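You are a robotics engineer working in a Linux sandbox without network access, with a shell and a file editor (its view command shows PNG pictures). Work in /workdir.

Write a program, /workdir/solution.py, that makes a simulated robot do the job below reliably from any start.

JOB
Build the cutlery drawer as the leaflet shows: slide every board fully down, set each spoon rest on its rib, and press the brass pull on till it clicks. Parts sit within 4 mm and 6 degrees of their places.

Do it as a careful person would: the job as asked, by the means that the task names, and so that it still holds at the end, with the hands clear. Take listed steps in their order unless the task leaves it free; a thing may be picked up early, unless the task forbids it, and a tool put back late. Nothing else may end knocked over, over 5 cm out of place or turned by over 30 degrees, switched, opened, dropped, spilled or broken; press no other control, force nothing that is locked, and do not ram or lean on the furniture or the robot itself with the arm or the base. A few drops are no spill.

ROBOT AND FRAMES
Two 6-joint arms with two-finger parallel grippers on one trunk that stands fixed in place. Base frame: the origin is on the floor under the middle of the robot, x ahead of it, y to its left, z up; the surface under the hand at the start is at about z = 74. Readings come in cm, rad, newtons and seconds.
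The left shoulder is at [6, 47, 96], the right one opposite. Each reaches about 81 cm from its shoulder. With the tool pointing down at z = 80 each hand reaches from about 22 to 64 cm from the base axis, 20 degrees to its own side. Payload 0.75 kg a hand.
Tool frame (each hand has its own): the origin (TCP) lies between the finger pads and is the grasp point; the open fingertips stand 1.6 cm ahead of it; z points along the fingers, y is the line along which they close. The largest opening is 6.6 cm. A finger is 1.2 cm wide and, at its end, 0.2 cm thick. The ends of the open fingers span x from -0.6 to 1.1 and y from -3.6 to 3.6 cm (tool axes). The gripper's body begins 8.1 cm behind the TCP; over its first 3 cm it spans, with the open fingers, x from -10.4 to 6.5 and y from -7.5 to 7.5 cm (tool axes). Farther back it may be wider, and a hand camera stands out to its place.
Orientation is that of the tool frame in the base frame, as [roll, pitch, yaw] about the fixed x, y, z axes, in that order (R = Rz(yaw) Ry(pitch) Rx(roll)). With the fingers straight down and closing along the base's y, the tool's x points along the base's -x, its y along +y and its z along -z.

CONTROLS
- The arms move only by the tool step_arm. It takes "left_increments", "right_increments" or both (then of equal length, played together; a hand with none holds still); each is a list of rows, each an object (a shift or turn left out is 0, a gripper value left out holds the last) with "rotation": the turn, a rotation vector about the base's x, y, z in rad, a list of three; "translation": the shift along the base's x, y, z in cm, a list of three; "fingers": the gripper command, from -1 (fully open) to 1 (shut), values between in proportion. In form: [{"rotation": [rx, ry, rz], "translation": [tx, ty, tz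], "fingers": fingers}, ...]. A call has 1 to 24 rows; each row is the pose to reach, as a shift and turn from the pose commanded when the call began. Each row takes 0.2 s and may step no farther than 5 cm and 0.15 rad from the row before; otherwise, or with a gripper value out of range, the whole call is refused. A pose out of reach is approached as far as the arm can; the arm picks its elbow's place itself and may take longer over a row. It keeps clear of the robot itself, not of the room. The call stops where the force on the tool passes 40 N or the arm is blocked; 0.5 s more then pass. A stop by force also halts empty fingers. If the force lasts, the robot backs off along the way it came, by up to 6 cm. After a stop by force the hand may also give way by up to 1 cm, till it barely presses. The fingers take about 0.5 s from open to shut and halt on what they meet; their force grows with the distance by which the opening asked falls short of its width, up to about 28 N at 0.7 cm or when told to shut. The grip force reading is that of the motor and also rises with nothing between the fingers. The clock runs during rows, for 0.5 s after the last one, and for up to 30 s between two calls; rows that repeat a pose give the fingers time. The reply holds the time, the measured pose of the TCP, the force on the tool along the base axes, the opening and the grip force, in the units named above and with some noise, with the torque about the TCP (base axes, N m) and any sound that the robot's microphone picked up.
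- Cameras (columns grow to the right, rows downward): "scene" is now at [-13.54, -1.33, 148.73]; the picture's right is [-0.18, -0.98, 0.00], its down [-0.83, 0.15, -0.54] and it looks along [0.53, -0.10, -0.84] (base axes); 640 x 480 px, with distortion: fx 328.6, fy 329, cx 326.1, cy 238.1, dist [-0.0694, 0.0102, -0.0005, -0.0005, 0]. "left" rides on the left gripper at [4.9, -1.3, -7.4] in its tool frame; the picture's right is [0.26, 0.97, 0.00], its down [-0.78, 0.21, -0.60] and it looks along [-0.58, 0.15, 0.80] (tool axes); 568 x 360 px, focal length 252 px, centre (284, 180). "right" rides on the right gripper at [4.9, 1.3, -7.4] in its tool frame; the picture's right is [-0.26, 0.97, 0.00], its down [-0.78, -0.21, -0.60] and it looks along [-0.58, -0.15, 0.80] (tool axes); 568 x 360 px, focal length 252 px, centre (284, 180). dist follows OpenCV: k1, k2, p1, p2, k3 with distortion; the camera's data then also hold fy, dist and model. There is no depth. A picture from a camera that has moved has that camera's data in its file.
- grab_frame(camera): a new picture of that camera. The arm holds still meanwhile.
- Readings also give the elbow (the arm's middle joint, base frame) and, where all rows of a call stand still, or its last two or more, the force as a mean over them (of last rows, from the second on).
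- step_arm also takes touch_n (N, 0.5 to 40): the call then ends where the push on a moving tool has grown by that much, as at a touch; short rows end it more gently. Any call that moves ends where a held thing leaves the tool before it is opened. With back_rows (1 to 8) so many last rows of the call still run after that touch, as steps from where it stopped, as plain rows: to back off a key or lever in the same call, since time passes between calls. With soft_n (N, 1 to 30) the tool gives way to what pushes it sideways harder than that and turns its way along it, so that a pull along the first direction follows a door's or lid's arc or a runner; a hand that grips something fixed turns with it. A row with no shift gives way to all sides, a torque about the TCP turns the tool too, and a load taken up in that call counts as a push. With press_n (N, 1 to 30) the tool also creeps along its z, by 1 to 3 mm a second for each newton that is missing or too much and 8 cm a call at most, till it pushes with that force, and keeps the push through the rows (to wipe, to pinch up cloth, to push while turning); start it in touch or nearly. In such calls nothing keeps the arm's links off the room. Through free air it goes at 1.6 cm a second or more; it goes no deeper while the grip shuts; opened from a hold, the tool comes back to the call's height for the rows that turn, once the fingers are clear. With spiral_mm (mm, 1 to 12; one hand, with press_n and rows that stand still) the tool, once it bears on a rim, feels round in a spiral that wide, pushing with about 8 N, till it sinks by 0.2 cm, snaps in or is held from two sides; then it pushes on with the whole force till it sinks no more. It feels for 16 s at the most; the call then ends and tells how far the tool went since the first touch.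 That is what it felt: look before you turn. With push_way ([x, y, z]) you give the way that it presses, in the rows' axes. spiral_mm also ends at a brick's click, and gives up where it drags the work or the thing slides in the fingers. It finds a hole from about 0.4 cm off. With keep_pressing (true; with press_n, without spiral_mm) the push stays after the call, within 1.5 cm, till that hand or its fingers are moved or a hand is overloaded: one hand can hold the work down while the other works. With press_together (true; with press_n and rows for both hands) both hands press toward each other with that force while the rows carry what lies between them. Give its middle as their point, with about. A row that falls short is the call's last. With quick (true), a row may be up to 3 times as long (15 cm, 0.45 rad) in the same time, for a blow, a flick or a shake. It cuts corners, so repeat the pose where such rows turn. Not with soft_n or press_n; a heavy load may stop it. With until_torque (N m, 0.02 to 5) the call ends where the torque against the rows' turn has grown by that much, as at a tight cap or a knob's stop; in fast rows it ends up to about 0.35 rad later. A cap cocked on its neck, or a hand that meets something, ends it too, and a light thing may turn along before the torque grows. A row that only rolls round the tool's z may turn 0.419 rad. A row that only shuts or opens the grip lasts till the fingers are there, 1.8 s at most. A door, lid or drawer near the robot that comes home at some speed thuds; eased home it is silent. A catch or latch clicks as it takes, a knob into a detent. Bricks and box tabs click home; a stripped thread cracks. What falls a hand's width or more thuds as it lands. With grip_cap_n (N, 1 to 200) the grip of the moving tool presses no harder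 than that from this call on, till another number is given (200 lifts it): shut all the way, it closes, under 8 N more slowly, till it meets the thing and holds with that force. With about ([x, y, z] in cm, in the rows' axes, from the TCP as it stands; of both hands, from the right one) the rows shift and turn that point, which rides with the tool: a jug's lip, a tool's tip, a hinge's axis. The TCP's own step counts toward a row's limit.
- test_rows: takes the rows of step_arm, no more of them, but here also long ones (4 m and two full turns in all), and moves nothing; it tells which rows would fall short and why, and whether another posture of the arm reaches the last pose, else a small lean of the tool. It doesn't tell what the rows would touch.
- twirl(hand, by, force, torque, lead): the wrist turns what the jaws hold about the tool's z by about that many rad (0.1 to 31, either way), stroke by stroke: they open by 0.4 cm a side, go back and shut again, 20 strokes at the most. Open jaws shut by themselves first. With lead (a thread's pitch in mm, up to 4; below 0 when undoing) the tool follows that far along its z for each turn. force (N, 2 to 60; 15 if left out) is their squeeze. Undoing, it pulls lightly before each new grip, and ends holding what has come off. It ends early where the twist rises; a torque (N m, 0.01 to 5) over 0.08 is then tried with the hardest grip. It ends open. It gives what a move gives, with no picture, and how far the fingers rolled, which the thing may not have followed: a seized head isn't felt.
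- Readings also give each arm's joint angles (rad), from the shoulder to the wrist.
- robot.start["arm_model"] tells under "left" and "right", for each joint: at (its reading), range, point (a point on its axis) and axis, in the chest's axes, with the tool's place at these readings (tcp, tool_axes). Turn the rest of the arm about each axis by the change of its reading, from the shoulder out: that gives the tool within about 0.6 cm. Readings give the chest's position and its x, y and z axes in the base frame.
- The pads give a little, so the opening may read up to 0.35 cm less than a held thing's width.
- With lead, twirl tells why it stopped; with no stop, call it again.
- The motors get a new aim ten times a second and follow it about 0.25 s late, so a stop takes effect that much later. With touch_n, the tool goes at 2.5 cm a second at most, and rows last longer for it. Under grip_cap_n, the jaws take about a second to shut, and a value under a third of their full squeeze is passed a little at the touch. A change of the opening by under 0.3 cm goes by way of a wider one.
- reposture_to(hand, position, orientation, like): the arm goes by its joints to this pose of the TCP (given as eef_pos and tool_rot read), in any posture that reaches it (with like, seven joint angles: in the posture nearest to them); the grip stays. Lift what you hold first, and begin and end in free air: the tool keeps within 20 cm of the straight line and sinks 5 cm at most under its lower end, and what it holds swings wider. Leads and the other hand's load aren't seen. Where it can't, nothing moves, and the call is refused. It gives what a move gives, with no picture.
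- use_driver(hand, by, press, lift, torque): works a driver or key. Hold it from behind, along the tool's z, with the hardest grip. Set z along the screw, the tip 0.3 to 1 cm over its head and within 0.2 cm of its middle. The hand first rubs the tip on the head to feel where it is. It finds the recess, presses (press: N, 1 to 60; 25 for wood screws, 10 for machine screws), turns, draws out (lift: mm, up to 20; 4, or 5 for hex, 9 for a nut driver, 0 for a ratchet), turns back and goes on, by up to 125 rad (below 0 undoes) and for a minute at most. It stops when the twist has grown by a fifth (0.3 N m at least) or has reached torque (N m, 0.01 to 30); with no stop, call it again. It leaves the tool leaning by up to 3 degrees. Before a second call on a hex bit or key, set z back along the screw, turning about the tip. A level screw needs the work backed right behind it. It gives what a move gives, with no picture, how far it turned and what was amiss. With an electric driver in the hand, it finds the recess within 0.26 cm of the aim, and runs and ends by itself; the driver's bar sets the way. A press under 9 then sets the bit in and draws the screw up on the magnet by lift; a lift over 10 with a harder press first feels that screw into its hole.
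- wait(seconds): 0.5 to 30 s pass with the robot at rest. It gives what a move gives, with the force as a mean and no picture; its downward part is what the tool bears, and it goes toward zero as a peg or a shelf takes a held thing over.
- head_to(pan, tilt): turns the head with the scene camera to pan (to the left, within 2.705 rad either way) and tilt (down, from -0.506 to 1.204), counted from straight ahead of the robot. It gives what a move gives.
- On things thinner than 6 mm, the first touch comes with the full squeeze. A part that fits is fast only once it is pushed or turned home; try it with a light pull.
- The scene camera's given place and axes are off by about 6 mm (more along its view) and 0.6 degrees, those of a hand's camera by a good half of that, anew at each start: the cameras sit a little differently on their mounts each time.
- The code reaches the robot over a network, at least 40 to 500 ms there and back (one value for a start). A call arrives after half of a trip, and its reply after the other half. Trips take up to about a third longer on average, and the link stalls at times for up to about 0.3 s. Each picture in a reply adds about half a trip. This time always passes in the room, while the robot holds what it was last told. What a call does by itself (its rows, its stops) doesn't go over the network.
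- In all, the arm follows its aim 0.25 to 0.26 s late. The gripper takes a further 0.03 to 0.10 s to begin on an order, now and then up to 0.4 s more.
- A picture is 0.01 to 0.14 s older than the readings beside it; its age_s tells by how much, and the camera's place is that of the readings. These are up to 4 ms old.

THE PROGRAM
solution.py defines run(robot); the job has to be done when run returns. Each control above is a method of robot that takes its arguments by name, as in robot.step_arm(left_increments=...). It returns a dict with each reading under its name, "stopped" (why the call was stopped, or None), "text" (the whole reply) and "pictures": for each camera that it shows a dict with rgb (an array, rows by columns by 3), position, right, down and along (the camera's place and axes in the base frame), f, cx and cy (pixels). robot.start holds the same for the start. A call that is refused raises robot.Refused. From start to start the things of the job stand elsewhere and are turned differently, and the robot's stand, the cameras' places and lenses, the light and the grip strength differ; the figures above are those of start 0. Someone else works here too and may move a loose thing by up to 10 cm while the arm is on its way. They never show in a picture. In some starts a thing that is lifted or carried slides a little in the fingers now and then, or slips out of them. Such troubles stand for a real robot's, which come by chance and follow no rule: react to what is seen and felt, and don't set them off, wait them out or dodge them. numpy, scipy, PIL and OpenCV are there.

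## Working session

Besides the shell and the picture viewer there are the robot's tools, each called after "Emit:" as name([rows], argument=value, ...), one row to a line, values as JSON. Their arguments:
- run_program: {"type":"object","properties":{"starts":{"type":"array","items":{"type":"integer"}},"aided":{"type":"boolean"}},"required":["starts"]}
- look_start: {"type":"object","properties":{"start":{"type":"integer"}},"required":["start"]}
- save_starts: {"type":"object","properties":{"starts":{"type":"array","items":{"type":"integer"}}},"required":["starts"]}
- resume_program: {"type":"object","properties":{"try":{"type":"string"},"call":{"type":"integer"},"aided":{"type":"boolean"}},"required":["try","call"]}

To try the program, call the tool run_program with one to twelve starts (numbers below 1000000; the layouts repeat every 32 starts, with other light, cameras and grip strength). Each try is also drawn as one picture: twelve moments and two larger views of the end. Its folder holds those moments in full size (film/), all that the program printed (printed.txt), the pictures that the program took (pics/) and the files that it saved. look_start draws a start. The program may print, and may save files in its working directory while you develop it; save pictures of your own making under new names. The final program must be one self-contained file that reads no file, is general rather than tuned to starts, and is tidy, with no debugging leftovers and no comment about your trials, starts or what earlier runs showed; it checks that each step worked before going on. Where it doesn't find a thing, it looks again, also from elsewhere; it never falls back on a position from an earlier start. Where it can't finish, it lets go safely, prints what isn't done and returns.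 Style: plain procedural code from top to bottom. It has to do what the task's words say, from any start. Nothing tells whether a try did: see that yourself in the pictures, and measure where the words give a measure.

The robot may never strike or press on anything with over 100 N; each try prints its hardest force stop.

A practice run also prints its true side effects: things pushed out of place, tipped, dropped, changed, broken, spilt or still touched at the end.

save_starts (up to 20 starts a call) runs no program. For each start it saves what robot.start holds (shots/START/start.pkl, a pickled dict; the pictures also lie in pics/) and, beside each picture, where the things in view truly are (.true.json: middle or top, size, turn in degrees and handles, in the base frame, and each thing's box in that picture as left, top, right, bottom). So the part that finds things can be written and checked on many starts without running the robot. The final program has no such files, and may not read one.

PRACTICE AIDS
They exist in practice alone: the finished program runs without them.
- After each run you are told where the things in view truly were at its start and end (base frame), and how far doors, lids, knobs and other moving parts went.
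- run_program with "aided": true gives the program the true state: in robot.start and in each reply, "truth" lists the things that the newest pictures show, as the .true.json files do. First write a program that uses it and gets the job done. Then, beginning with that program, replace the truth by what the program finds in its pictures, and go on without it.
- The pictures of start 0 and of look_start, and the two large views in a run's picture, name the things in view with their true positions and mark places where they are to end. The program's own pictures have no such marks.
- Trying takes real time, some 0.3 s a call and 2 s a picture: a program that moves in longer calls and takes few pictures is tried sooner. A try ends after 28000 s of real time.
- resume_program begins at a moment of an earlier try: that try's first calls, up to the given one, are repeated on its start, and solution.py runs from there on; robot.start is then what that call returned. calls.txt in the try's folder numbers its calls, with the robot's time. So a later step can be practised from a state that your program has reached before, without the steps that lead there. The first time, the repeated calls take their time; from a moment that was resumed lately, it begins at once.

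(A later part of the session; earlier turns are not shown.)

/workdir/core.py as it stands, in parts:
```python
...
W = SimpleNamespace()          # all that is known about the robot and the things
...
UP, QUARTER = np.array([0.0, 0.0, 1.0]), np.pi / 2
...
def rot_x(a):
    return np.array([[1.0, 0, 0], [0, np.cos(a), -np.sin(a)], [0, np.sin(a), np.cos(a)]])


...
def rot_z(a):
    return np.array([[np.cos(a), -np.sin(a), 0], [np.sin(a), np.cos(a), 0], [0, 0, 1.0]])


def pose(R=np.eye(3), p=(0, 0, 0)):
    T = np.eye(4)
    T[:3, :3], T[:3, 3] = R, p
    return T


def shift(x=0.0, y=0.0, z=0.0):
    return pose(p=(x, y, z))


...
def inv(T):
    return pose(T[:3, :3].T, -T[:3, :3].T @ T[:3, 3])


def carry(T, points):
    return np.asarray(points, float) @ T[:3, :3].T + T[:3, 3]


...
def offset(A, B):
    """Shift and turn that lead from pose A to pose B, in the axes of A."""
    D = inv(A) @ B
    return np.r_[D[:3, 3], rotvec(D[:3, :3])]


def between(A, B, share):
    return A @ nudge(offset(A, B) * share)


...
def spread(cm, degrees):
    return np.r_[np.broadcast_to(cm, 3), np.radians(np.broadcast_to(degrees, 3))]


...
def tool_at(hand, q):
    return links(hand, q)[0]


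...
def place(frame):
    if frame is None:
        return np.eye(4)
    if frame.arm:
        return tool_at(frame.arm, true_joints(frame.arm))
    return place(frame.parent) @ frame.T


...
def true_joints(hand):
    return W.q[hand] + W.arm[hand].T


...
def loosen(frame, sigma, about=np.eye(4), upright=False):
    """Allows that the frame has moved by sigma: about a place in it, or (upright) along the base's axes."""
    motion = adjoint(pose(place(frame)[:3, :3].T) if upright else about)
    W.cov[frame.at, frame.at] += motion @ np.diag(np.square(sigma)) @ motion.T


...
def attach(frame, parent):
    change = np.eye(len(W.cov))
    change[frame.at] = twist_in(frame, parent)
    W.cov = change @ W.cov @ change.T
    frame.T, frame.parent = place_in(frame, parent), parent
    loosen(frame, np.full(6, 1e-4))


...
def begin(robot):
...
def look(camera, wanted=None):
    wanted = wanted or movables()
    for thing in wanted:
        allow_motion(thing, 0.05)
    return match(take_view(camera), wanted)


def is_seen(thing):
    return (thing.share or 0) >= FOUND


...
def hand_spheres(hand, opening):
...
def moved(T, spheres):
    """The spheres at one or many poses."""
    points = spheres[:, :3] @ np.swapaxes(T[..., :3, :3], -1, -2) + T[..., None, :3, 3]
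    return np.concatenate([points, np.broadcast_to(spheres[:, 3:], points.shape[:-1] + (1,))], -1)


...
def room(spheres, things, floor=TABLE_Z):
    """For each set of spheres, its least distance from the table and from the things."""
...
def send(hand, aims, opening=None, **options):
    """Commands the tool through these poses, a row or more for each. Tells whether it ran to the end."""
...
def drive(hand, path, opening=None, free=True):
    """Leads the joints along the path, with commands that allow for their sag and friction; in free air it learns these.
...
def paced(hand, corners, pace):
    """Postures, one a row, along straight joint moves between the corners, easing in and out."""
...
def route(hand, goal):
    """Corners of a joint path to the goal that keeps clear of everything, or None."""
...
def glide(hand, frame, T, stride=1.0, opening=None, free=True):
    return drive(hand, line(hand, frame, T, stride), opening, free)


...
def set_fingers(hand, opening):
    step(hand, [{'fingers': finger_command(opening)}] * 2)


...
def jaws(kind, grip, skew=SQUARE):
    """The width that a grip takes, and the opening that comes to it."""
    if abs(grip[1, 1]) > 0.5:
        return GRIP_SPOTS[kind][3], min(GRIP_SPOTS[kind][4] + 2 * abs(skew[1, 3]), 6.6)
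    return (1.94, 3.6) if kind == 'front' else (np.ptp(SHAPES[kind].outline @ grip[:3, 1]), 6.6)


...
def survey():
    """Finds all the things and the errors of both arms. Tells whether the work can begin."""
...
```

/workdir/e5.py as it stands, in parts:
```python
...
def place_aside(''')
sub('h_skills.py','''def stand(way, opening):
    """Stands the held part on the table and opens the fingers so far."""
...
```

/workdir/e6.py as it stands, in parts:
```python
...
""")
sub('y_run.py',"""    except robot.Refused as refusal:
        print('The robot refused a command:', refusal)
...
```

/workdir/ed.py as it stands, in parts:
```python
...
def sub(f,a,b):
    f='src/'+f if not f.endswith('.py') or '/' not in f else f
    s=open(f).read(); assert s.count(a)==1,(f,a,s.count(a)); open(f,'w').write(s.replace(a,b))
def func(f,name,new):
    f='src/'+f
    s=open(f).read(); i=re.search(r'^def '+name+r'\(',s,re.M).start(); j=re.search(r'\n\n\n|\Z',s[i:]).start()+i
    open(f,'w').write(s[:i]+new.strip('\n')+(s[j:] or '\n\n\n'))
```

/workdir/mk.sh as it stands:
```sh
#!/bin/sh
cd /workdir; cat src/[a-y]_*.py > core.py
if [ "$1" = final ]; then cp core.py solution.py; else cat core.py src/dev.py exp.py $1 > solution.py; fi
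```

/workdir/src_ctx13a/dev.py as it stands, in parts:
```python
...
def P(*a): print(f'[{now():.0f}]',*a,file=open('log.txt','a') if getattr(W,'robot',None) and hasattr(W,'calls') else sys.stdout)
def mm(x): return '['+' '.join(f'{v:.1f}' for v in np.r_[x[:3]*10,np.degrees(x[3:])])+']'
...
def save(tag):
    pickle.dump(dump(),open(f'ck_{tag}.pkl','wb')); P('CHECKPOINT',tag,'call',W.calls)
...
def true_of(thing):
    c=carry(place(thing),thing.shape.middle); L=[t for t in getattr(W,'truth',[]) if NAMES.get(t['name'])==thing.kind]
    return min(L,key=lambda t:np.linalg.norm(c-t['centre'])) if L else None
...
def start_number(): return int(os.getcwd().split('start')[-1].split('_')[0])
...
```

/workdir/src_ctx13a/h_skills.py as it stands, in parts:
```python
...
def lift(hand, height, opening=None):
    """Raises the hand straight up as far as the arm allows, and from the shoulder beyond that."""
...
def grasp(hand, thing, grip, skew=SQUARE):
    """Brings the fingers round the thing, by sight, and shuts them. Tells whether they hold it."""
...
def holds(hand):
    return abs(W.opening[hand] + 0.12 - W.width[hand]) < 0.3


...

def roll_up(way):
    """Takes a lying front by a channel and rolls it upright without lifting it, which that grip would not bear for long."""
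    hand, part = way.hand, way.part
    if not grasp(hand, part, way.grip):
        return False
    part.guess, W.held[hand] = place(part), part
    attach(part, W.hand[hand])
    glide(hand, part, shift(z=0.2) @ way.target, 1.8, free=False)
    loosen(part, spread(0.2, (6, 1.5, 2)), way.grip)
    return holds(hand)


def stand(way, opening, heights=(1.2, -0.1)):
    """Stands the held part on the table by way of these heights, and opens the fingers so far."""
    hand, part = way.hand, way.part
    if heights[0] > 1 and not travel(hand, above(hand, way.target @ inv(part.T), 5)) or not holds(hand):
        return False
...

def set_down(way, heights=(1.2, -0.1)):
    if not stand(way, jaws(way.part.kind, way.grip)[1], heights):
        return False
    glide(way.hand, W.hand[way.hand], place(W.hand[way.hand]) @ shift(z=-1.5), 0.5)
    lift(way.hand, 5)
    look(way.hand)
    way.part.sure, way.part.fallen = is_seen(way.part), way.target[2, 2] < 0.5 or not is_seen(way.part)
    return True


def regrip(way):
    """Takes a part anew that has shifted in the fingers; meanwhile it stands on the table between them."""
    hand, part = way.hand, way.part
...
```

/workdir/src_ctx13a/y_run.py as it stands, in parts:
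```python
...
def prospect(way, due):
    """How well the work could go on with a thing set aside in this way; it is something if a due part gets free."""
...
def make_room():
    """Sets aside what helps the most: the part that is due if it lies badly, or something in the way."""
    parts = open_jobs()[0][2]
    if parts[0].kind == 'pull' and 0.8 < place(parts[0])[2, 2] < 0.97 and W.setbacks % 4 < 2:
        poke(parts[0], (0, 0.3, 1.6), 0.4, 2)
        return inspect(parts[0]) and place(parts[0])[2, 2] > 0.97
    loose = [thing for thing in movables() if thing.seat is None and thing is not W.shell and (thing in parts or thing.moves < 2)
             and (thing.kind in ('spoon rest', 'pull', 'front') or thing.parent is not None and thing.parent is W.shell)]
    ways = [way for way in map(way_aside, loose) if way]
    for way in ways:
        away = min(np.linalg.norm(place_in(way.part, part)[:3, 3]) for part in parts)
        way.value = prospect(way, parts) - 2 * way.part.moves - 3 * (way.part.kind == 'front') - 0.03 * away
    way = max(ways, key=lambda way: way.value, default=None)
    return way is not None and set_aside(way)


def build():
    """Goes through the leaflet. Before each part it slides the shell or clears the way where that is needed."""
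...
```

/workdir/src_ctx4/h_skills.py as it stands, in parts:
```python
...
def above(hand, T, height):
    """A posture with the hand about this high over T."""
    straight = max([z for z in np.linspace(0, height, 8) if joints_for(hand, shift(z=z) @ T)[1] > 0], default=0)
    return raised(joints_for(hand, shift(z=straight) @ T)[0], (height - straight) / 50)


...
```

View /workdir/v/a.png

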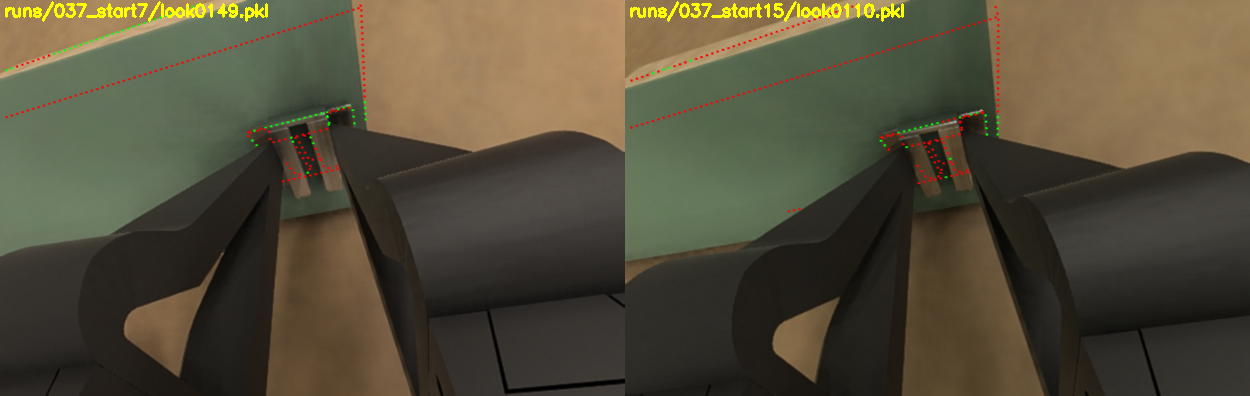

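```bash
cd /workdir && python - <<'E'
from ed import *
func('h_skills.py','roll_up','''def roll_up(way):
    """Takes a lying front by a channel and rolls it upright without lifting it, which that grip would not bear for long.

    It lags in the fingers, so it is to be rolled on as far as the hand stays clear of the table."""
    hand, part = way.hand, way.part
    if not grasp(hand, part, way.grip):
        return False
    part.guess, W.held[hand] = place(part), part
    attach(part, W.hand[hand])
    glide(hand, part, shift(z=0.2) @ way.target, 1.8, free=False)
    loosen(part, spread(0.25, (6, 16, 3)), way.grip @ shift(z=1.35))
    look(hand)
    poses = [between(way.target, place(part), share) for share in np.linspace(0, 1, 9)]
    way.target = next((T for T in poses if room(moved(T @ inv(part.T), hand_spheres(hand, 2)), []) > 0.2), poses[-1])
    return holds(hand)
''')
func('h_skills.py','set_down','''def set_down(way, heights=(1.2, -0.1)):
    """Lets the part go at its target. If it is to lie, it sinks onto the table with the finger under it, which slides out."""
    hand, part, lying = way.hand, way.part, way.target[2, 2] < 0.5
    if not stand(way, jaws(part.kind, way.grip, way.skew)[1], heights):
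        return False
    glide(hand, W.hand[hand], place(W.hand[hand]) @ shift(z=-3.5 if lying else -1.5), 0.5)
    lift(hand, 5)
    look(hand)
    part.sure = is_seen(part) and not lying
    part.fallen = not part.sure
    return True
''')
sub('y_run.py',"""        way.value = prospect(way, parts) - 2 * way.part.moves - 3 * (way.part.kind == 'front') - 0.03 * away
""","""        way.value = prospect(way, parts) - 2 * way.part.moves - 3 * (way.part.kind == 'front') - 0.03 * away
        way.value += 15 * (way.part in parts and place(way.part)[2, 2] < 0.8)
""")
E
cat > exp_fall.py <<'E'


def part_state(tag,F):
    t=true_of(F)
    P('PART',tag,F.kind,'est',carry(place(F),F.shape.middle).round(1),'up',place(F)[2,:3].round(2),'top',round(np.degrees(np.arctan2(place(F)[1,2],place(F)[0,2]))),F.sure,F in W.things,'true',t and (t['centre'],t['tilt']))
_take_up=take_up
def take_up(way):
    if way.part.kind!='front': return _take_up(way)
    P('  shut',W.opening[way.hand],'grip',way.grip[:3,3].round(1),'skew',round(np.degrees(np.arccos(min(way.skew[2,2],1)))))
    r=_take_up(way); P('  taken',r,W.opening[way.hand],mm(offset(way.grip,inv(way.part.T))),way.part.share); return r
class Enough(Exception): pass
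_bring=bring
def bring(way):
    h,part=way.hand,way.part
    if part.kind!='front': return _bring(way)
    if W.drops==0: W.t1=time.time()
    P('GOT',part.kind,W.drops,mm(offset(way.grip,inv(part.T))),'real',int(time.time()-W.t0))
    if W.drops>=3 or time.time()-W.t1>1100: raise Enough()
    W.setbacks=-1; W.dropped=part; mode=(start_number()//32+W.drops)%3; W.drops+=1
    if mode==2:
        T=place(W.shell)@way.goal@shift(z=8)@inv(part.T); corners=route(h,above(h,T,4))
        path=paced(h,corners,0.75) if corners is not None else np.array([true_joints(h)]*20)
        n=min(W.random.integers(2,7),len(path)-3)
        drive(h,path[:n])
        send(h,[tool_at(h,q-W.arm[h].T+W.friction[h][:,0]) for q in path[n:n+3]],W.width[h]+0.8)
    else:
        face=(-1,1)[mode]
        glide(h,part,shift(z=2.2)@part.guess@pose(rot_z(W.random.normal()*0.15)@rot_x(face*0.38)))
        set_fingers(h,5); glide(h,W.hand[h],place(W.hand[h])@shift(z=-4))
    set_fingers(h,0)
    P('DROP',mode,part.kind,carry(place(part),part.shape.middle).round(1))
    return False
_take_stock=take_stock
def take_stock():
    _take_stock()
    if getattr(W,'dropped',None):
        part_state('stock',W.dropped); W.stocks+=1; save(f'k{W.stocks}')
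        if time.time()-W.t1>1700: raise Enough()
_oj=open_jobs
def open_jobs(): return [j for j in _oj() if j[0] not in ('end board','long divider')]
def run(robot):
    try:
        begin(robot); W.drops,W.dropped,W.stocks=0,None,0; survey()
        try: build(); P('GAVE UP')
        except Enough: pass
    except Exception: P('CRASH',traceback.format_exc()); save('crash')
E
./mk.sh exp_fall.py && python -c "import solution"
```

```text
(no output)
```

Emit:
run_program(starts=[288,292,290,293,297,301,314,321,326,335,263,273], aided=true)

```text
start 288: the program ran to its end; ended at 186 s after 59 calls; force stops 0; side effects: cutlery cross0 is still touched; picture: runs/040_start288/film.png
truly, at the start (base frame, cm): drawer shell middle [37.2, -4.5, 77.5], turned 90.0 degrees; grooved end board middle [39.5, 36.5, 77.6], turned -90.0 degrees; grooved end board middle [39.5, 32.5, 77.6], turned -90.0 degrees; long divider middle [39.5, 28.5, 77.0], turned 0.0 degrees; long divider middle [39.5, 24.7, 77.0], turned 0.0 degrees; long divider middle [39.5, 20.9, 77.0], turned 0.0 degrees; cross divider middle [42.5, -30.0, 77.0], turned -90.0 degrees; cross divider middle [42.5, -33.8, 77.0], turned -90.0 degrees; spoon rest middle [51.9, -57.3, 75.3], turned -171.0 degrees; spoon rest middle [67.3, -43.2, 75.3], turned 27.0 degrees; spoon rest middle [62.1, -29.1, 75.3], turned 55.0 degrees; spoon rest middle [27.3, -26.3, 75.3], turned 30.0 degrees; drawer front middle [42.5, -38.5, 78.8], turned -90.0 degrees; edge pull middle [31.3, -48.7, 74.8], turned -25.0 degrees
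truly, at the end (base frame, cm): drawer shell middle [37.2, -4.5, 77.5], turned 90.0 degrees; grooved end board middle [39.5, 36.5, 77.6], turned -90.0 degrees; grooved end board middle [39.5, 32.5, 77.6], turned -90.0 degrees; long divider middle [39.5, 28.5, 77.0], turned 0.0 degrees; long divider middle [39.5, 24.7, 77.0], turned 0.0 degrees; long divider middle [39.5, 20.9, 77.0], turned 0.0 degrees; cross divider middle [42.8, -30.0, 82.0], turned -90.0 degrees; cross divider middle [42.5, -33.8, 77.0], turned -90.0 degrees; spoon rest middle [51.9, -57.3, 75.3], turned -171.0 degrees; spoon rest middle [67.3, -43.2, 75.3], turned 27.0 degrees; spoon rest middle [62.1, -29.1, 75.3], turned 55.0 degrees; spoon rest middle [27.3, -26.3, 75.3], turned 30.0 degrees; drawer front middle [42.5, -38.5, 78.8], turned -90.0 degrees; edge pull middle [31.3, -48.7, 74.8], turned -25.0 degrees; drawer leaflet middle [72.4, 0.9, 87.3], turned -79.0 degrees

start 292: the program ran to its end; ended at 233 s after 69 calls; force stops 0; side effects: cutlery cross0 is still touched; picture: runs/040_start292/film.png
truly, at the start (base frame, cm): drawer shell middle [44.8, -2.1, 77.5], turned -94.0 degrees; grooved end board middle [39.5, 36.5, 77.6], turned -90.0 degrees; grooved end board middle [39.5, 32.5, 77.6], turned -90.0 degrees; long divider middle [39.5, 28.5, 77.0], turned 0.0 degrees; long divider middle [39.5, 24.7, 77.0], turned 0.0 degrees; long divider middle [39.5, 20.9, 77.0], turned 0.0 degrees; cross divider middle [42.5, -30.0, 77.0], turned -90.0 degrees; cross divider middle [42.5, -33.8, 77.0], turned -90.0 degrees; spoon rest middle [35.2, -45.6, 75.3], turned -64.0 degrees; spoon rest middle [64.6, -37.0, 75.3], turned 83.0 degrees; spoon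 rest middle [34.7, -58.6, 75.3], turned 130.0 degrees; spoon rest middle [52.7, -49.6, 75.3], turned -45.0 degrees; drawer front middle [42.5, -38.5, 78.8], turned -90.0 degrees; edge pull middle [24.2, -21.4, 74.8], turned -129.0 degrees; drawer leaflet middle [73.8, -3.6, 87.3], turned -99.0 degrees
truly, at the end (base frame, cm): drawer shell middle [44.8, -2.1, 77.5], turned -94.0 degrees; grooved end board middle [39.5, 36.5, 77.6], turned -90.0 degrees; grooved end board middle [39.5, 32.5, 77.6], turned -90.0 degrees; long divider middle [39.5, 28.5, 77.0], turned 0.0 degrees; long divider middle [39.5, 24.7, 77.0], turned 0.0 degrees; long divider middle [39.5, 20.9, 77.0], turned 0.0 degrees; cross divider middle [42.5, -30.0, 81.9], turned -90.0 degrees; cross divider middle [42.5, -33.8, 77.0], turned -90.0 degrees; spoon rest middle [35.2, -45.6, 75.3], turned -64.0 degrees; spoon rest middle [64.6, -37.0, 75.3], turned 83.0 degrees; spoon rest middle [34.7, -58.6, 75.3], turned 130.0 degrees; spoon rest middle [52.7, -49.6, 75.3], turned -45.0 degrees; drawer front middle [42.5, -38.5, 78.8], turned -90.0 degrees; edge pull middle [24.2, -21.4, 74.8], turned -129.0 degrees; drawer leaflet middle [73.8, -3.6, 87.3], turned -99.0 degrees

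start 290: the program ran to its end; ended at 196 s after 61 calls; force stops 0; side effects: cutlery cross0 is still touched; picture: runs/040_start290/film.png
truly, at the start (base frame, cm): drawer shell middle [41.5, -4.3, 77.5], turned -92.0 degrees; grooved end board middle [39.5, 36.5, 77.6], turned -90.0 degrees; grooved end board middle [39.5, 32.5, 77.6], turned -90.0 degrees; long divider middle [39.5, 28.5, 77.0], turned 0.0 degrees; long divider middle [39.5, 24.7, 77.0], turned 0.0 degrees; long divider middle [39.5, 20.9, 77.0], turned 0.0 degrees; cross divider middle [42.5, -30.0, 77.0], turned -90.0 degrees; cross divider middle [42.5, -33.8, 77.0], turned -90.0 degrees; spoon rest middle [32.4, -45.0, 75.3], turned 157.0 degrees; spoon rest middle [31.1, -38.4, 75.3], turned 7.0 degrees; spoon rest middle [23.4, -45.0, 75.3], turned 178.0 degrees; spoon rest middle [62.0, -15.0, 75.3], turned -149.0 degrees; drawer front middle [61.8, -36.6, 78.2], turned 173.0 degrees; edge pull middle [52.3, -47.3, 74.8], turned -165.0 degrees
truly, at the end (base frame, cm): drawer shell middle [41.5, -4.3, 77.5], turned -92.0 degrees; grooved end board middle [39.5, 36.5, 77.6], turned -90.0 degrees; grooved end board middle [39.5, 32.5, 77.6], turned -90.0 degrees; long divider middle [39.5, 28.5, 77.0], turned 0.0 degrees; long divider middle [39.5, 24.7, 77.0], turned 0.0 degrees; long divider middle [39.5, 20.9, 77.0], turned 0.0 degrees; cross divider middle [42.4, -30.0, 82.0], turned -90.0 degrees; cross divider middle [42.5, -33.8, 77.0], turned -90.0 degrees; spoon rest middle [27.5, -46.5, 75.3], turned 148.0 degrees; spoon rest middle [31.1, -38.4, 75.3], turned 7.0 degrees; spoon rest middle [23.4, -45.0, 75.3], turned 178.0 degrees; spoon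 rest middle [62.0, -15.0, 75.3], turned -149.0 degrees; drawer front middle [61.8, -36.6, 78.2], turned 173.0 degrees; edge pull middle [52.3, -47.3, 74.8], turned -165.0 degrees; drawer leaflet middle [77.0, -14.3, 87.3], turned -87.0 degrees

start 293: the program ran to its end; ended at 220 s after 73 calls; force stops 0; side effects: cutlery cross0 is still touched; picture: runs/040_start293/film.png
truly, at the start (base frame, cm): drawer shell middle [47.0, -2.7, 77.5], turned -88.0 degrees; grooved end board middle [39.5, 36.5, 77.6], turned -90.0 degrees; grooved end board middle [39.5, 32.5, 77.6], turned -90.0 degrees; long divider middle [39.5, 28.5, 77.0], turned 0.0 degrees; long divider middle [39.5, 24.7, 77.0], turned 0.0 degrees; long divider middle [39.5, 20.9, 77.0], turned 0.0 degrees; cross divider middle [42.5, -30.0, 77.0], turned -90.0 degrees; cross divider middle [42.5, -33.8, 77.0], turned -90.0 degrees; spoon rest middle [28.8, -42.3, 75.3], turned 178.0 degrees; spoon rest middle [40.8, -45.5, 75.3], turned -9.0 degrees; spoon rest middle [47.0, -59.2, 75.3], turned -96.0 degrees; spoon rest middle [47.0, -43.7, 75.3], turned 28.0 degrees; drawer front middle [56.5, -43.1, 78.2], turned -179.0 degrees; edge pull middle [24.5, -16.2, 74.8], turned 169.0 degrees; drawer leaflet middle [73.8, -9.4, 87.3], turned -94.0 degrees
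truly, at the end (base frame, cm): drawer shell middle [47.0, -2.7, 77.5], turned -88.0 degrees; grooved end board middle [39.5, 36.5, 77.6], turned -90.0 degrees; grooved end board middle [39.5, 32.5, 77.6], turned -90.0 degrees; long divider middle [39.5, 28.5, 77.0], turned 0.0 degrees; long divider middle [39.5, 24.7, 77.0], turned 0.0 degrees; long divider middle [39.5, 20.9, 77.0], turned 0.0 degrees; cross divider middle [42.3, -30.1, 79.6], turned -90.0 degrees; cross divider middle [42.5, -33.8, 77.0], turned -90.0 degrees; spoon rest middle [28.8, -42.3, 75.3], turned 178.0 degrees; spoon rest middle [40.8, -45.5, 75.3], turned -9.0 degrees; spoon rest middle [47.0, -59.2, 75.3], turned -96.0 degrees; spoon rest middle [47.0, -43.7, 75.3], turned 28.0 degrees; drawer front middle [56.5, -43.1, 78.2], turned -179.0 degrees; edge pull middle [24.5, -16.2, 74.8], turned 169.0 degrees; drawer leaflet middle [73.8, -9.4, 87.3], turned -94.0 degrees

start 297: the program ran to its end; ended at 221 s after 74 calls; force stops 0; side effects: cutlery cross0 is still touched; picture: runs/040_start297/film.png
truly, at the start (base frame, cm): drawer shell middle [42.6, -2.9, 77.5], turned -115.0 degrees; grooved end board middle [39.5, 36.5, 77.6], turned -90.0 degrees; grooved end board middle [39.5, 32.5, 77.6], turned -90.0 degrees; long divider middle [39.5, 28.5, 77.0], turned 0.0 degrees; long divider middle [39.5, 24.7, 77.0], turned 0.0 degrees; long divider middle [39.5, 20.9, 77.0], turned 0.0 degrees; cross divider middle [42.5, -30.0, 77.0], turned -90.0 degrees; cross divider middle [42.5, -33.8, 77.0], turned -90.0 degrees; spoon rest middle [33.0, -55.6, 75.3], turned 45.0 degrees; spoon rest middle [36.1, -46.3, 75.3], turned -84.0 degrees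; spoon rest middle [51.0, -43.2, 75.3], turned 70.0 degrees; spoon rest middle [49.1, -55.3, 75.3], turned 57.0 degrees; drawer front middle [42.5, -38.5, 78.8], turned -90.0 degrees; edge pull middle [28.9, -44.3, 74.8], turned 49.0 degrees; drawer leaflet middle [76.0, 1.0, 87.3], turned -95.0 degrees
truly, at the end (base frame, cm): drawer shell middle [42.6, -2.9, 77.5], turned -115.0 degrees; grooved end board middle [39.5, 36.5, 77.6], turned -90.0 degrees; grooved end board middle [39.5, 32.5, 77.6], turned -90.0 degrees; long divider middle [39.5, 28.5, 77.0], turned 0.0 degrees; long divider middle [39.5, 24.7, 77.0], turned 0.0 degrees; long divider middle [39.5, 20.9, 77.0], turned 0.0 degrees; cross divider middle [42.7, -30.0, 81.9], turned -90.0 degrees; cross divider middle [42.5, -33.8, 77.0], turned -90.0 degrees; spoon rest middle [33.0, -55.6, 75.3], turned 45.0 degrees; spoon rest middle [36.1, -46.3, 75.3], turned -84.0 degrees; spoon rest middle [49.1, -55.3, 75.3], turned 57.0 degrees; drawer front middle [42.5, -38.5, 78.8], turned -90.0 degrees; edge pull middle [28.9, -44.3, 74.8], turned 49.0 degrees

start 301: the program ran to its end; ended at 206 s after 72 calls; force stops 0; side effects: cutlery cross0 is still touched; picture: runs/040_start301/film.png
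truly, at the start (base frame, cm): drawer shell middle [44.0, -3.1, 77.5], turned -94.0 degrees; grooved end board middle [39.5, 36.5, 77.6], turned -90.0 degrees; grooved end board middle [39.5, 32.5, 77.6], turned -90.0 degrees; long divider middle [39.5, 28.5, 77.0], turned 0.0 degrees; long divider middle [39.5, 24.7, 77.0], turned 0.0 degrees; long divider middle [39.5, 20.9, 77.0], turned 0.0 degrees; cross divider middle [42.5, -30.0, 77.0], turned -90.0 degrees; cross divider middle [42.5, -33.8, 77.0], turned -90.0 degrees; spoon rest middle [24.2, -49.1, 75.3], turned -110.0 degrees; spoon rest middle [51.5, -47.7, 75.3], turned -92.0 degrees; spoon rest middle [38.8, -46.5, 75.3], turned -168.0 degrees; spoon rest middle [32.8, -43.6, 75.3], turned -170.0 degrees; drawer front middle [42.5, -38.5, 78.8], turned -90.0 degrees; edge pull middle [37.4, -56.9, 74.8], turned 149.0 degrees; drawer leaflet middle [74.2, -10.7, 87.3], turned -82.0 degrees
truly, at the end (base frame, cm): drawer shell middle [44.0, -3.1, 77.5], turned -94.0 degrees; grooved end board middle [39.5, 36.5, 77.6], turned -90.0 degrees; grooved end board middle [39.5, 32.5, 77.6], turned -90.0 degrees; long divider middle [39.5, 28.5, 77.0], turned 0.0 degrees; long divider middle [39.5, 24.7, 77.0], turned 0.0 degrees; long divider middle [39.5, 20.9, 77.0], turned 0.0 degrees; cross divider middle [42.6, -30.0, 82.1], turned -90.0 degrees; cross divider middle [42.5, -33.8, 77.0], turned -90.0 degrees; spoon rest middle [24.2, -49.1, 75.3], turned -110.0 degrees; spoon rest middle [51.5, -47.7, 75.3], turned -92.0 degrees; spoon rest middle [38.8, -46.5, 75.3], turned -168.0 degrees; spoon rest middle [32.8, -43.6, 75.3], turned -170.0 degrees; drawer front middle [42.5, -38.5, 78.8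], turned -90.0 degrees; edge pull middle [37.4, -56.9, 74.8], turned 149.0 degrees; drawer leaflet middle [74.2, -10.7, 87.3], turned -82.0 degrees

start 314: the program ran to its end; ended at 183 s after 61 calls; force stops 0; side effects: cutlery cross0 is still touched; picture: runs/040_start314/film.png
truly, at the start (base frame, cm): drawer shell middle [42.2, 7.0, 77.5], turned 180.0 degrees; grooved end board middle [39.5, 36.5, 77.6], turned -90.0 degrees; grooved end board middle [39.5, 32.5, 77.6], turned -90.0 degrees; long divider middle [39.5, 28.5, 77.0], turned 0.0 degrees; long divider middle [39.5, 24.7, 77.0], turned 0.0 degrees; long divider middle [39.5, 20.9, 77.0], turned 0.0 degrees; cross divider middle [42.5, -30.0, 77.0], turned -90.0 degrees; cross divider middle [42.5, -33.8, 77.0], turned -90.0 degrees; spoon rest middle [26.5, -11.6, 75.3], turned 13.0 degrees; spoon rest middle [37.4, -11.4, 75.3], turned 143.0 degrees; spoon rest middle [28.4, -24.4, 75.3], turned -119.0 degrees; spoon rest middle [66.6, -45.2, 75.3], turned -71.0 degrees; drawer front middle [60.0, -27.7, 78.2], turned -175.0 degrees; edge pull middle [25.0, -42.4, 74.8], turned -95.0 degrees; drawer leaflet middle [75.9, 5.1, 87.3], turned -92.0 degrees
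truly, at the end (base frame, cm): drawer shell middle [42.2, 7.0, 77.5], turned 180.0 degrees; grooved end board middle [39.5, 36.5, 77.6], turned -90.0 degrees; grooved end board middle [39.5, 32.5, 77.6], turned -90.0 degrees; long divider middle [39.5, 28.5, 77.0], turned 0.0 degrees; long divider middle [39.5, 24.7, 77.0], turned 0.0 degrees; long divider middle [39.5, 20.9, 77.0], turned 0.0 degrees; cross divider middle [42.4, -30.0, 81.7], turned -90.0 degrees; cross divider middle [42.5, -33.8, 77.0], turned -90.0 degrees; spoon rest middle [26.5, -11.6, 75.3], turned 13.0 degrees; spoon rest middle [37.4, -11.4, 75.3], turned 143.0 degrees; spoon rest middle [28.4, -24.4, 75.3], turned -119.0 degrees; spoon rest middle [66.6, -45.2, 75.3], turned -71.0 degrees; drawer front middle [60.0, -27.7, 78.2], turned -175.0 degrees; edge pull middle [25.0, -42.4, 74.8], turned -95.0 degrees

start 321: the program ran to its end; ended at 244 s after 90 calls; force stops 0; side effects: cutlery cross0 is still touched; picture: runs/040_start321/film.png
truly, at the start (base frame, cm): drawer shell middle [40.8, 1.0, 77.5], turned 92.0 degrees; grooved end board middle [39.5, 36.5, 77.6], turned -90.0 degrees; grooved end board middle [39.5, 32.5, 77.6], turned -90.0 degrees; long divider middle [39.5, 28.5, 77.0], turned 0.0 degrees; long divider middle [39.5, 24.7, 77.0], turned 0.0 degrees; long divider middle [39.5, 20.9, 77.0], turned 0.0 degrees; cross divider middle [42.5, -30.0, 77.0], turned -90.0 degrees; cross divider middle [42.5, -33.8, 77.0], turned -90.0 degrees; spoon rest middle [63.7, -34.6, 75.3], turned 120.0 degrees; spoon rest middle [57.9, -48.1, 75.3], turned 152.0 degrees; spoon rest middle [23.0, -39.0, 75.3], turned -40.0 degrees; spoon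 rest middle [39.0, -48.1, 75.3], turned -171.0 degrees; drawer front middle [42.5, -38.5, 78.8], turned -90.0 degrees; edge pull middle [51.3, -21.2, 74.8], turned -1.0 degrees; drawer leaflet middle [73.7, -7.1, 87.3], turned -94.0 degrees
truly, at the end (base frame, cm): drawer shell middle [33.9, -8.1, 77.5], turned 92.0 degrees; grooved end board middle [39.5, 36.5, 77.6], turned -90.0 degrees; grooved end board middle [39.5, 32.5, 77.6], turned -90.0 degrees; long divider middle [39.5, 28.5, 77.0], turned 0.0 degrees; long divider middle [39.5, 24.7, 77.0], turned 0.0 degrees; long divider middle [39.5, 20.9, 77.0], turned 0.0 degrees; cross divider middle [42.8, -29.9, 82.5], turned -90.0 degrees; cross divider middle [42.5, -33.8, 77.0], turned -90.0 degrees; spoon rest middle [63.7, -34.6, 75.3], turned 120.0 degrees; spoon rest middle [57.9, -48.1, 75.3], turned 152.0 degrees; spoon rest middle [23.0, -39.0, 75.3], turned -40.0 degrees; spoon rest middle [39.0, -48.1, 75.3], turned -171.0 degrees; drawer front middle [42.5, -38.5, 78.8], turned -90.0 degrees; edge pull middle [51.3, -21.2, 74.8], turned -1.0 degrees; drawer leaflet middle [73.7, -7.1, 87.3], turned -94.0 degrees

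start 326: the program ran to its end; ended at 249 s after 83 calls; force stops 0; side effects: cutlery cross0 is still touched; picture: runs/040_start326/film.png
truly, at the start (base frame, cm): drawer shell middle [40.8, 2.2, 77.5], turned -172.0 degrees; grooved end board middle [39.5, 36.5, 77.6], turned -90.0 degrees; grooved end board middle [39.5, 32.5, 77.6], turned -90.0 degrees; long divider middle [39.5, 28.5, 77.0], turned 0.0 degrees; long divider middle [39.5, 24.7, 77.0], turned 0.0 degrees; long divider middle [39.5, 20.9, 77.0], turned 0.0 degrees; cross divider middle [42.5, -30.0, 77.0], turned -90.0 degrees; cross divider middle [42.5, -33.8, 77.0], turned -90.0 degrees; spoon rest middle [52.1, -44.0, 75.3], turned -125.0 degrees; spoon rest middle [30.8, -17.5, 75.3], turned -114.0 degrees; spoon rest middle [43.3, -51.7, 75.3], turned -172.0 degrees; spoon rest middle [62.6, -42.0, 75.3], turned -134.0 degrees; drawer front middle [42.5, -38.5, 78.8], turned -90.0 degrees; edge pull middle [47.5, -21.6, 74.8], turned 104.0 degrees
truly, at the end (base frame, cm): drawer shell middle [40.8, 2.2, 77.5], turned -172.0 degrees; grooved end board middle [39.5, 36.5, 77.6], turned -90.0 degrees; grooved end board middle [39.5, 32.5, 77.6], turned -90.0 degrees; long divider middle [39.5, 28.5, 77.0], turned 0.0 degrees; long divider middle [39.5, 24.7, 77.0], turned 0.0 degrees; long divider middle [39.5, 20.9, 77.0], turned 0.0 degrees; cross divider middle [42.4, -30.0, 81.8], turned -89.0 degrees; cross divider middle [42.5, -33.8, 77.0], turned -90.0 degrees; spoon rest middle [52.1, -44.0, 75.3], turned -125.0 degrees; spoon rest middle [30.8, -17.5, 75.3], turned -114.0 degrees; spoon rest middle [43.3, -51.7, 75.3], turned -172.0 degrees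; spoon rest middle [62.6, -42.0, 75.3], turned -134.0 degrees; drawer front middle [42.5, -38.5, 78.8], turned -90.0 degrees; edge pull middle [47.5, -21.6, 74.8], turned 104.0 degrees; drawer leaflet middle [76.1, -12.8, 87.3], turned -86.0 degrees

start 335: the program ran to its end; ended at 229 s after 87 calls; force stops 0; side effects: cutlery cross0 is still touched; picture: runs/040_start335/film.png
truly, at the start (base frame, cm): drawer shell middle [42.5, 4.5, 77.5], turned -2.0 degrees; grooved end board middle [39.5, 36.5, 77.6], turned -90.0 degrees; grooved end board middle [39.5, 32.5, 77.6], turned -90.0 degrees; long divider middle [39.5, 28.5, 77.0], turned 0.0 degrees; long divider middle [39.5, 24.7, 77.0], turned 0.0 degrees; long divider middle [39.5, 20.9, 77.0], turned 0.0 degrees; cross divider middle [42.5, -30.0, 77.0], turned -90.0 degrees; cross divider middle [42.5, -33.8, 77.0], turned -90.0 degrees; spoon rest middle [41.9, -19.9, 75.3], turned -121.0 degrees; spoon rest middle [29.3, -54.2, 75.3], turned 119.0 degrees; spoon rest middle [54.9, -17.3, 75.3], turned -158.0 degrees; spoon rest middle [40.8, -13.6, 75.3], turned -9.0 degrees; drawer front middle [53.1, -49.0, 78.2], turned 102.0 degrees; edge pull middle [26.9, -13.2, 74.8], turned 158.0 degrees; drawer leaflet middle [75.6, -3.8, 87.3], turned -91.0 degrees
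truly, at the end (base frame, cm): drawer shell middle [37.8, 2.9, 77.5], turned -1.0 degrees; grooved end board middle [39.5, 36.5, 77.6], turned -90.0 degrees; grooved end board middle [39.5, 32.5, 77.6], turned -90.0 degrees; long divider middle [39.5, 28.5, 77.0], turned 0.0 degrees; long divider middle [39.5, 24.7, 77.0], turned 0.0 degrees; long divider middle [39.5, 20.9, 77.0], turned 0.0 degrees; cross divider middle [42.5, -30.1, 82.1], turned -90.0 degrees; cross divider middle [42.5, -33.8, 77.0], turned -90.0 degrees; spoon rest middle [41.9, -19.9, 75.3], turned -121.0 degrees; spoon rest middle [29.3, -54.2, 75.3], turned 119.0 degrees; spoon rest middle [54.9, -17.3, 75.3], turned -158.0 degrees; spoon rest middle [40.8, -13.6, 75.3], turned -9.0 degrees; drawer front middle [53.1, -49.0, 78.2], turned 102.0 degrees; edge pull middle [26.9, -13.2, 74.8], turned 158.0 degrees; drawer leaflet middle [75.6, -3.8, 87.3], turned -91.0 degrees

start 263: the program ran to its end; ended at 171 s after 55 calls; force stops 0; side effects: cutlery cross0 is still touched; picture: runs/040_start263/film.png
truly, at the start (base frame, cm): drawer shell middle [34.8, -0.8, 77.5], turned -100.0 degrees; grooved end board middle [39.5, 36.5, 77.6], turned -90.0 degrees; grooved end board middle [39.5, 32.5, 77.6], turned -90.0 degrees; long divider middle [39.5, 28.5, 77.0], turned 0.0 degrees; long divider middle [39.5, 24.7, 77.0], turned 0.0 degrees; long divider middle [39.5, 20.9, 77.0], turned 0.0 degrees; cross divider middle [42.5, -30.0, 77.0], turned -90.0 degrees; cross divider middle [42.5, -33.8, 77.0], turned -90.0 degrees; spoon rest middle [35.1, -56.5, 75.3], turned -173.0 degrees; spoon rest middle [55.3, -47.6, 75.3], turned -76.0 degrees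; spoon rest middle [29.9, -49.9, 75.3], turned -121.0 degrees; spoon rest middle [48.2, -47.6, 75.3], turned 18.0 degrees; drawer front middle [42.5, -38.5, 78.8], turned -90.0 degrees; edge pull middle [29.2, -24.7, 74.8], turned -26.0 degrees; drawer leaflet middle [76.0, -2.7, 87.3], turned -88.0 degrees
truly, at the end (base frame, cm): drawer shell middle [34.8, -0.8, 77.5], turned -100.0 degrees; grooved end board middle [39.5, 36.5, 77.6], turned -90.0 degrees; grooved end board middle [39.5, 32.5, 77.6], turned -90.0 degrees; long divider middle [39.5, 28.5, 77.0], turned 0.0 degrees; long divider middle [39.5, 24.7, 77.0], turned 0.0 degrees; long divider middle [39.5, 20.9, 77.0], turned 0.0 degrees; cross divider middle [42.4, -30.0, 81.6], turned -90.0 degrees; cross divider middle [42.5, -33.8, 77.0], turned -90.0 degrees; spoon rest middle [35.1, -56.5, 75.3], turned -173.0 degrees; spoon rest middle [55.3, -47.6, 75.3], turned -76.0 degrees; spoon rest middle [29.9, -49.9, 75.3], turned -121.0 degrees; spoon rest middle [48.2, -47.6, 75.3], turned 18.0 degrees; drawer front middle [42.5, -38.5, 78.8], turned -90.0 degrees; edge pull middle [29.2, -24.7, 74.8], turned -26.0 degrees; drawer leaflet middle [76.0, -2.7, 87.3], turned -88.0 degrees

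start 273: the program ran to its end; ended at 235 s after 72 calls; force stops 0; side effects: cutlery cross0 is still touched; picture: runs/040_start273/film.png
truly, at the start (base frame, cm): drawer shell middle [44.2, -4.1, 77.5], turned 103.0 degrees; grooved end board middle [39.5, 36.5, 77.6], turned -90.0 degrees; grooved end board middle [39.5, 32.5, 77.6], turned -90.0 degrees; long divider middle [39.5, 28.5, 77.0], turned 0.0 degrees; long divider middle [39.5, 24.7, 77.0], turned 0.0 degrees; long divider middle [39.5, 20.9, 77.0], turned 0.0 degrees; cross divider middle [42.5, -30.0, 77.0], turned -90.0 degrees; cross divider middle [42.5, -33.8, 77.0], turned -90.0 degrees; spoon rest middle [33.7, -47.2, 75.3], turned 31.0 degrees; spoon rest middle [40.2, -46.8, 75.3], turned -35.0 degrees; spoon rest middle [65.0, -36.2, 75.3], turned 6.0 degrees; spoon rest middle [60.6, -45.6, 75.3], turned 163.0 degrees; drawer front middle [42.5, -38.5, 78.8], turned -90.0 degrees; edge pull middle [25.5, -33.0, 75.8], turned -90.0 degrees; drawer leaflet middle [75.0, -9.7, 87.3], turned -100.0 degrees
truly, at the end (base frame, cm): drawer shell middle [44.2, -4.1, 77.5], turned 103.0 degrees; grooved end board middle [39.5, 36.5, 77.6], turned -90.0 degrees; grooved end board middle [39.5, 32.5, 77.6], turned -90.0 degrees; long divider middle [39.5, 28.5, 77.0], turned 0.0 degrees; long divider middle [39.5, 24.7, 77.0], turned 0.0 degrees; long divider middle [39.5, 20.9, 77.0], turned 0.0 degrees; cross divider middle [42.4, -30.1, 81.9], turned -90.0 degrees; cross divider middle [42.5, -33.8, 77.0], turned -90.0 degrees; spoon rest middle [33.7, -47.2, 75.3], turned 31.0 degrees; spoon rest middle [40.2, -46.8, 75.3], turned -35.0 degrees; spoon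 rest middle [65.0, -36.2, 75.3], turned 6.0 degrees; spoon rest middle [60.6, -45.6, 75.3], turned 163.0 degrees; drawer front middle [42.5, -38.5, 78.8], turned -90.0 degrees; edge pull middle [25.5, -33.0, 75.8], turned -90.0 degrees; drawer leaflet middle [75.0, -9.7, 87.3], turned -100.0 degrees
```

```bash
cd /workdir && tail -14 runs/040_start288/log.txt | cut -c1-150; grep -n "^def run\|^_bring\|_bring" solution.py | head
```

```text
  File "solution.py", line 2733, in g
    t=time.process_time(); r=f(*a,**k); P(name,*[x if isinstance(x,str) else getattr(x,'kind','') for x in a],'->',r if isinstance(r,(bool,np.bool_,in
                             ~^^^^^^^^
  File "solution.py", line 2310, in bring
    T = seat_pose(way) @ shift(*standoff(way), level + 1) @ inv(part.T)
        ~~~~~~~~~^^^^^
  File "solution.py", line 2017, in seat_pose
    points = np.vstack([carry(guide.T, marks) for guide in guides])
    return _nx.concatenate(arrs, 0, dtype=dtype, casting=casting)
           ~~~~~~~~~~~~~~~^^^^^^^^^^^^^^^^^^^^^^^^^^^^^^^^^^^^^^^
ValueError: need at least one array to concatenate

[186] CHECKPOINT crash call 59
2642:def run(robot):
2786:def run(robot):
2801:_bring=bring
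2804:    if part.kind!='front': return _bring(way)
2830:def run(robot):
```

```bash
cd /workdir && sed -n 1,40p src/i_seat.py; grep -n "guides\|GUIDE" src/*.py | cut -c1-140
```

```text
# ------------------------------------------------------------------ leading a part to its seat

GUIDES = {'long divider': 'end board', 'cross divider': 'long divider', 'spoon rest': 'long divider'}


def seated(kind):
    return [thing for thing in W.things if thing.kind == kind and thing.seat is not None]


def seat_pose(way):
    """Where the part has to end; the parts that hold it may lie a little off their own seats."""
    kind, goal = way.part.kind, way.goal.copy()
    if kind == 'pull':
        return place(seated('front')[0]) @ inv(SEATS['front'][0]) @ goal
    if kind in GUIDES:
        guides, marks = seated(GUIDES[kind]), [(-9, 0, 3), (9, 0, 3)]
        points = np.vstack([carry(guide.T, marks) for guide in guides])
        meant = np.vstack([carry(SEATS[guide.kind][guide.seat], marks) for guide in guides])
        slope, aside = np.polyfit(meant[:, 0], (points - meant)[:, 1], 1)
        goal[1, 3] += (aside + slope * goal[0, 3]) * min((10.6 - abs(goal[1, 3])) / 5.1, 1)
        goal = goal @ pose(rot_z(slope * (kind == 'long divider')))
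    return place(W.shell) @ goal


def standoff(way):
    """How far along and across the part comes down beside its seat, so as to pass the tabs or a wall."""
    if way.part.kind == 'spoon rest' and abs(way.goal[1, 3]) > LONG_Y[2]:
        return -0.45 * np.sign(way.goal[1, 3] * way.goal[1, 0]), 0
    return 0, -0.7 * (way.part.kind == 'front')


def misfit(way):
    """Shift and turn of the part from its seat; the shift along it is taken a little above its lower edge."""
    miss = offset(seat_pose(way), place(way.part))
    return miss + [1.2 * miss[4], 0, 0, 0, 0, 0]


def end_heights(way):
    half = way.part.shape.high[0]
    return carry(inv(seat_pose(way)) @ place(way.part), [(-half, 0, 0), (half, 0, 0)])[:, 2]
src/i_seat.py:3:GUIDES = {'long divider': 'end board', 'cross divider': 'long divider', 'spoon rest': 'long divider'}
src/i_seat.py:15:    if kind in GUIDES:
src/i_seat.py:16:        guides, marks = seated(GUIDES[kind]), [(-9, 0, 3), (9, 0, 3)]
src/i_seat.py:17:        points = np.vstack([carry(guide.T, marks) for guide in guides])
src/i_seat.py:18:        meant = np.vstack([carry(SEATS[guide.kind][guide.seat], marks) for guide in guides])
```

```bash
cd /workdir && sed -i 's/^_oj=open_jobs/GUIDES.clear(); _oj=open_jobs/' exp_fall.py && ./mk.sh exp_fall.py && python -c "import solution"
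```

```text
(no output)
```

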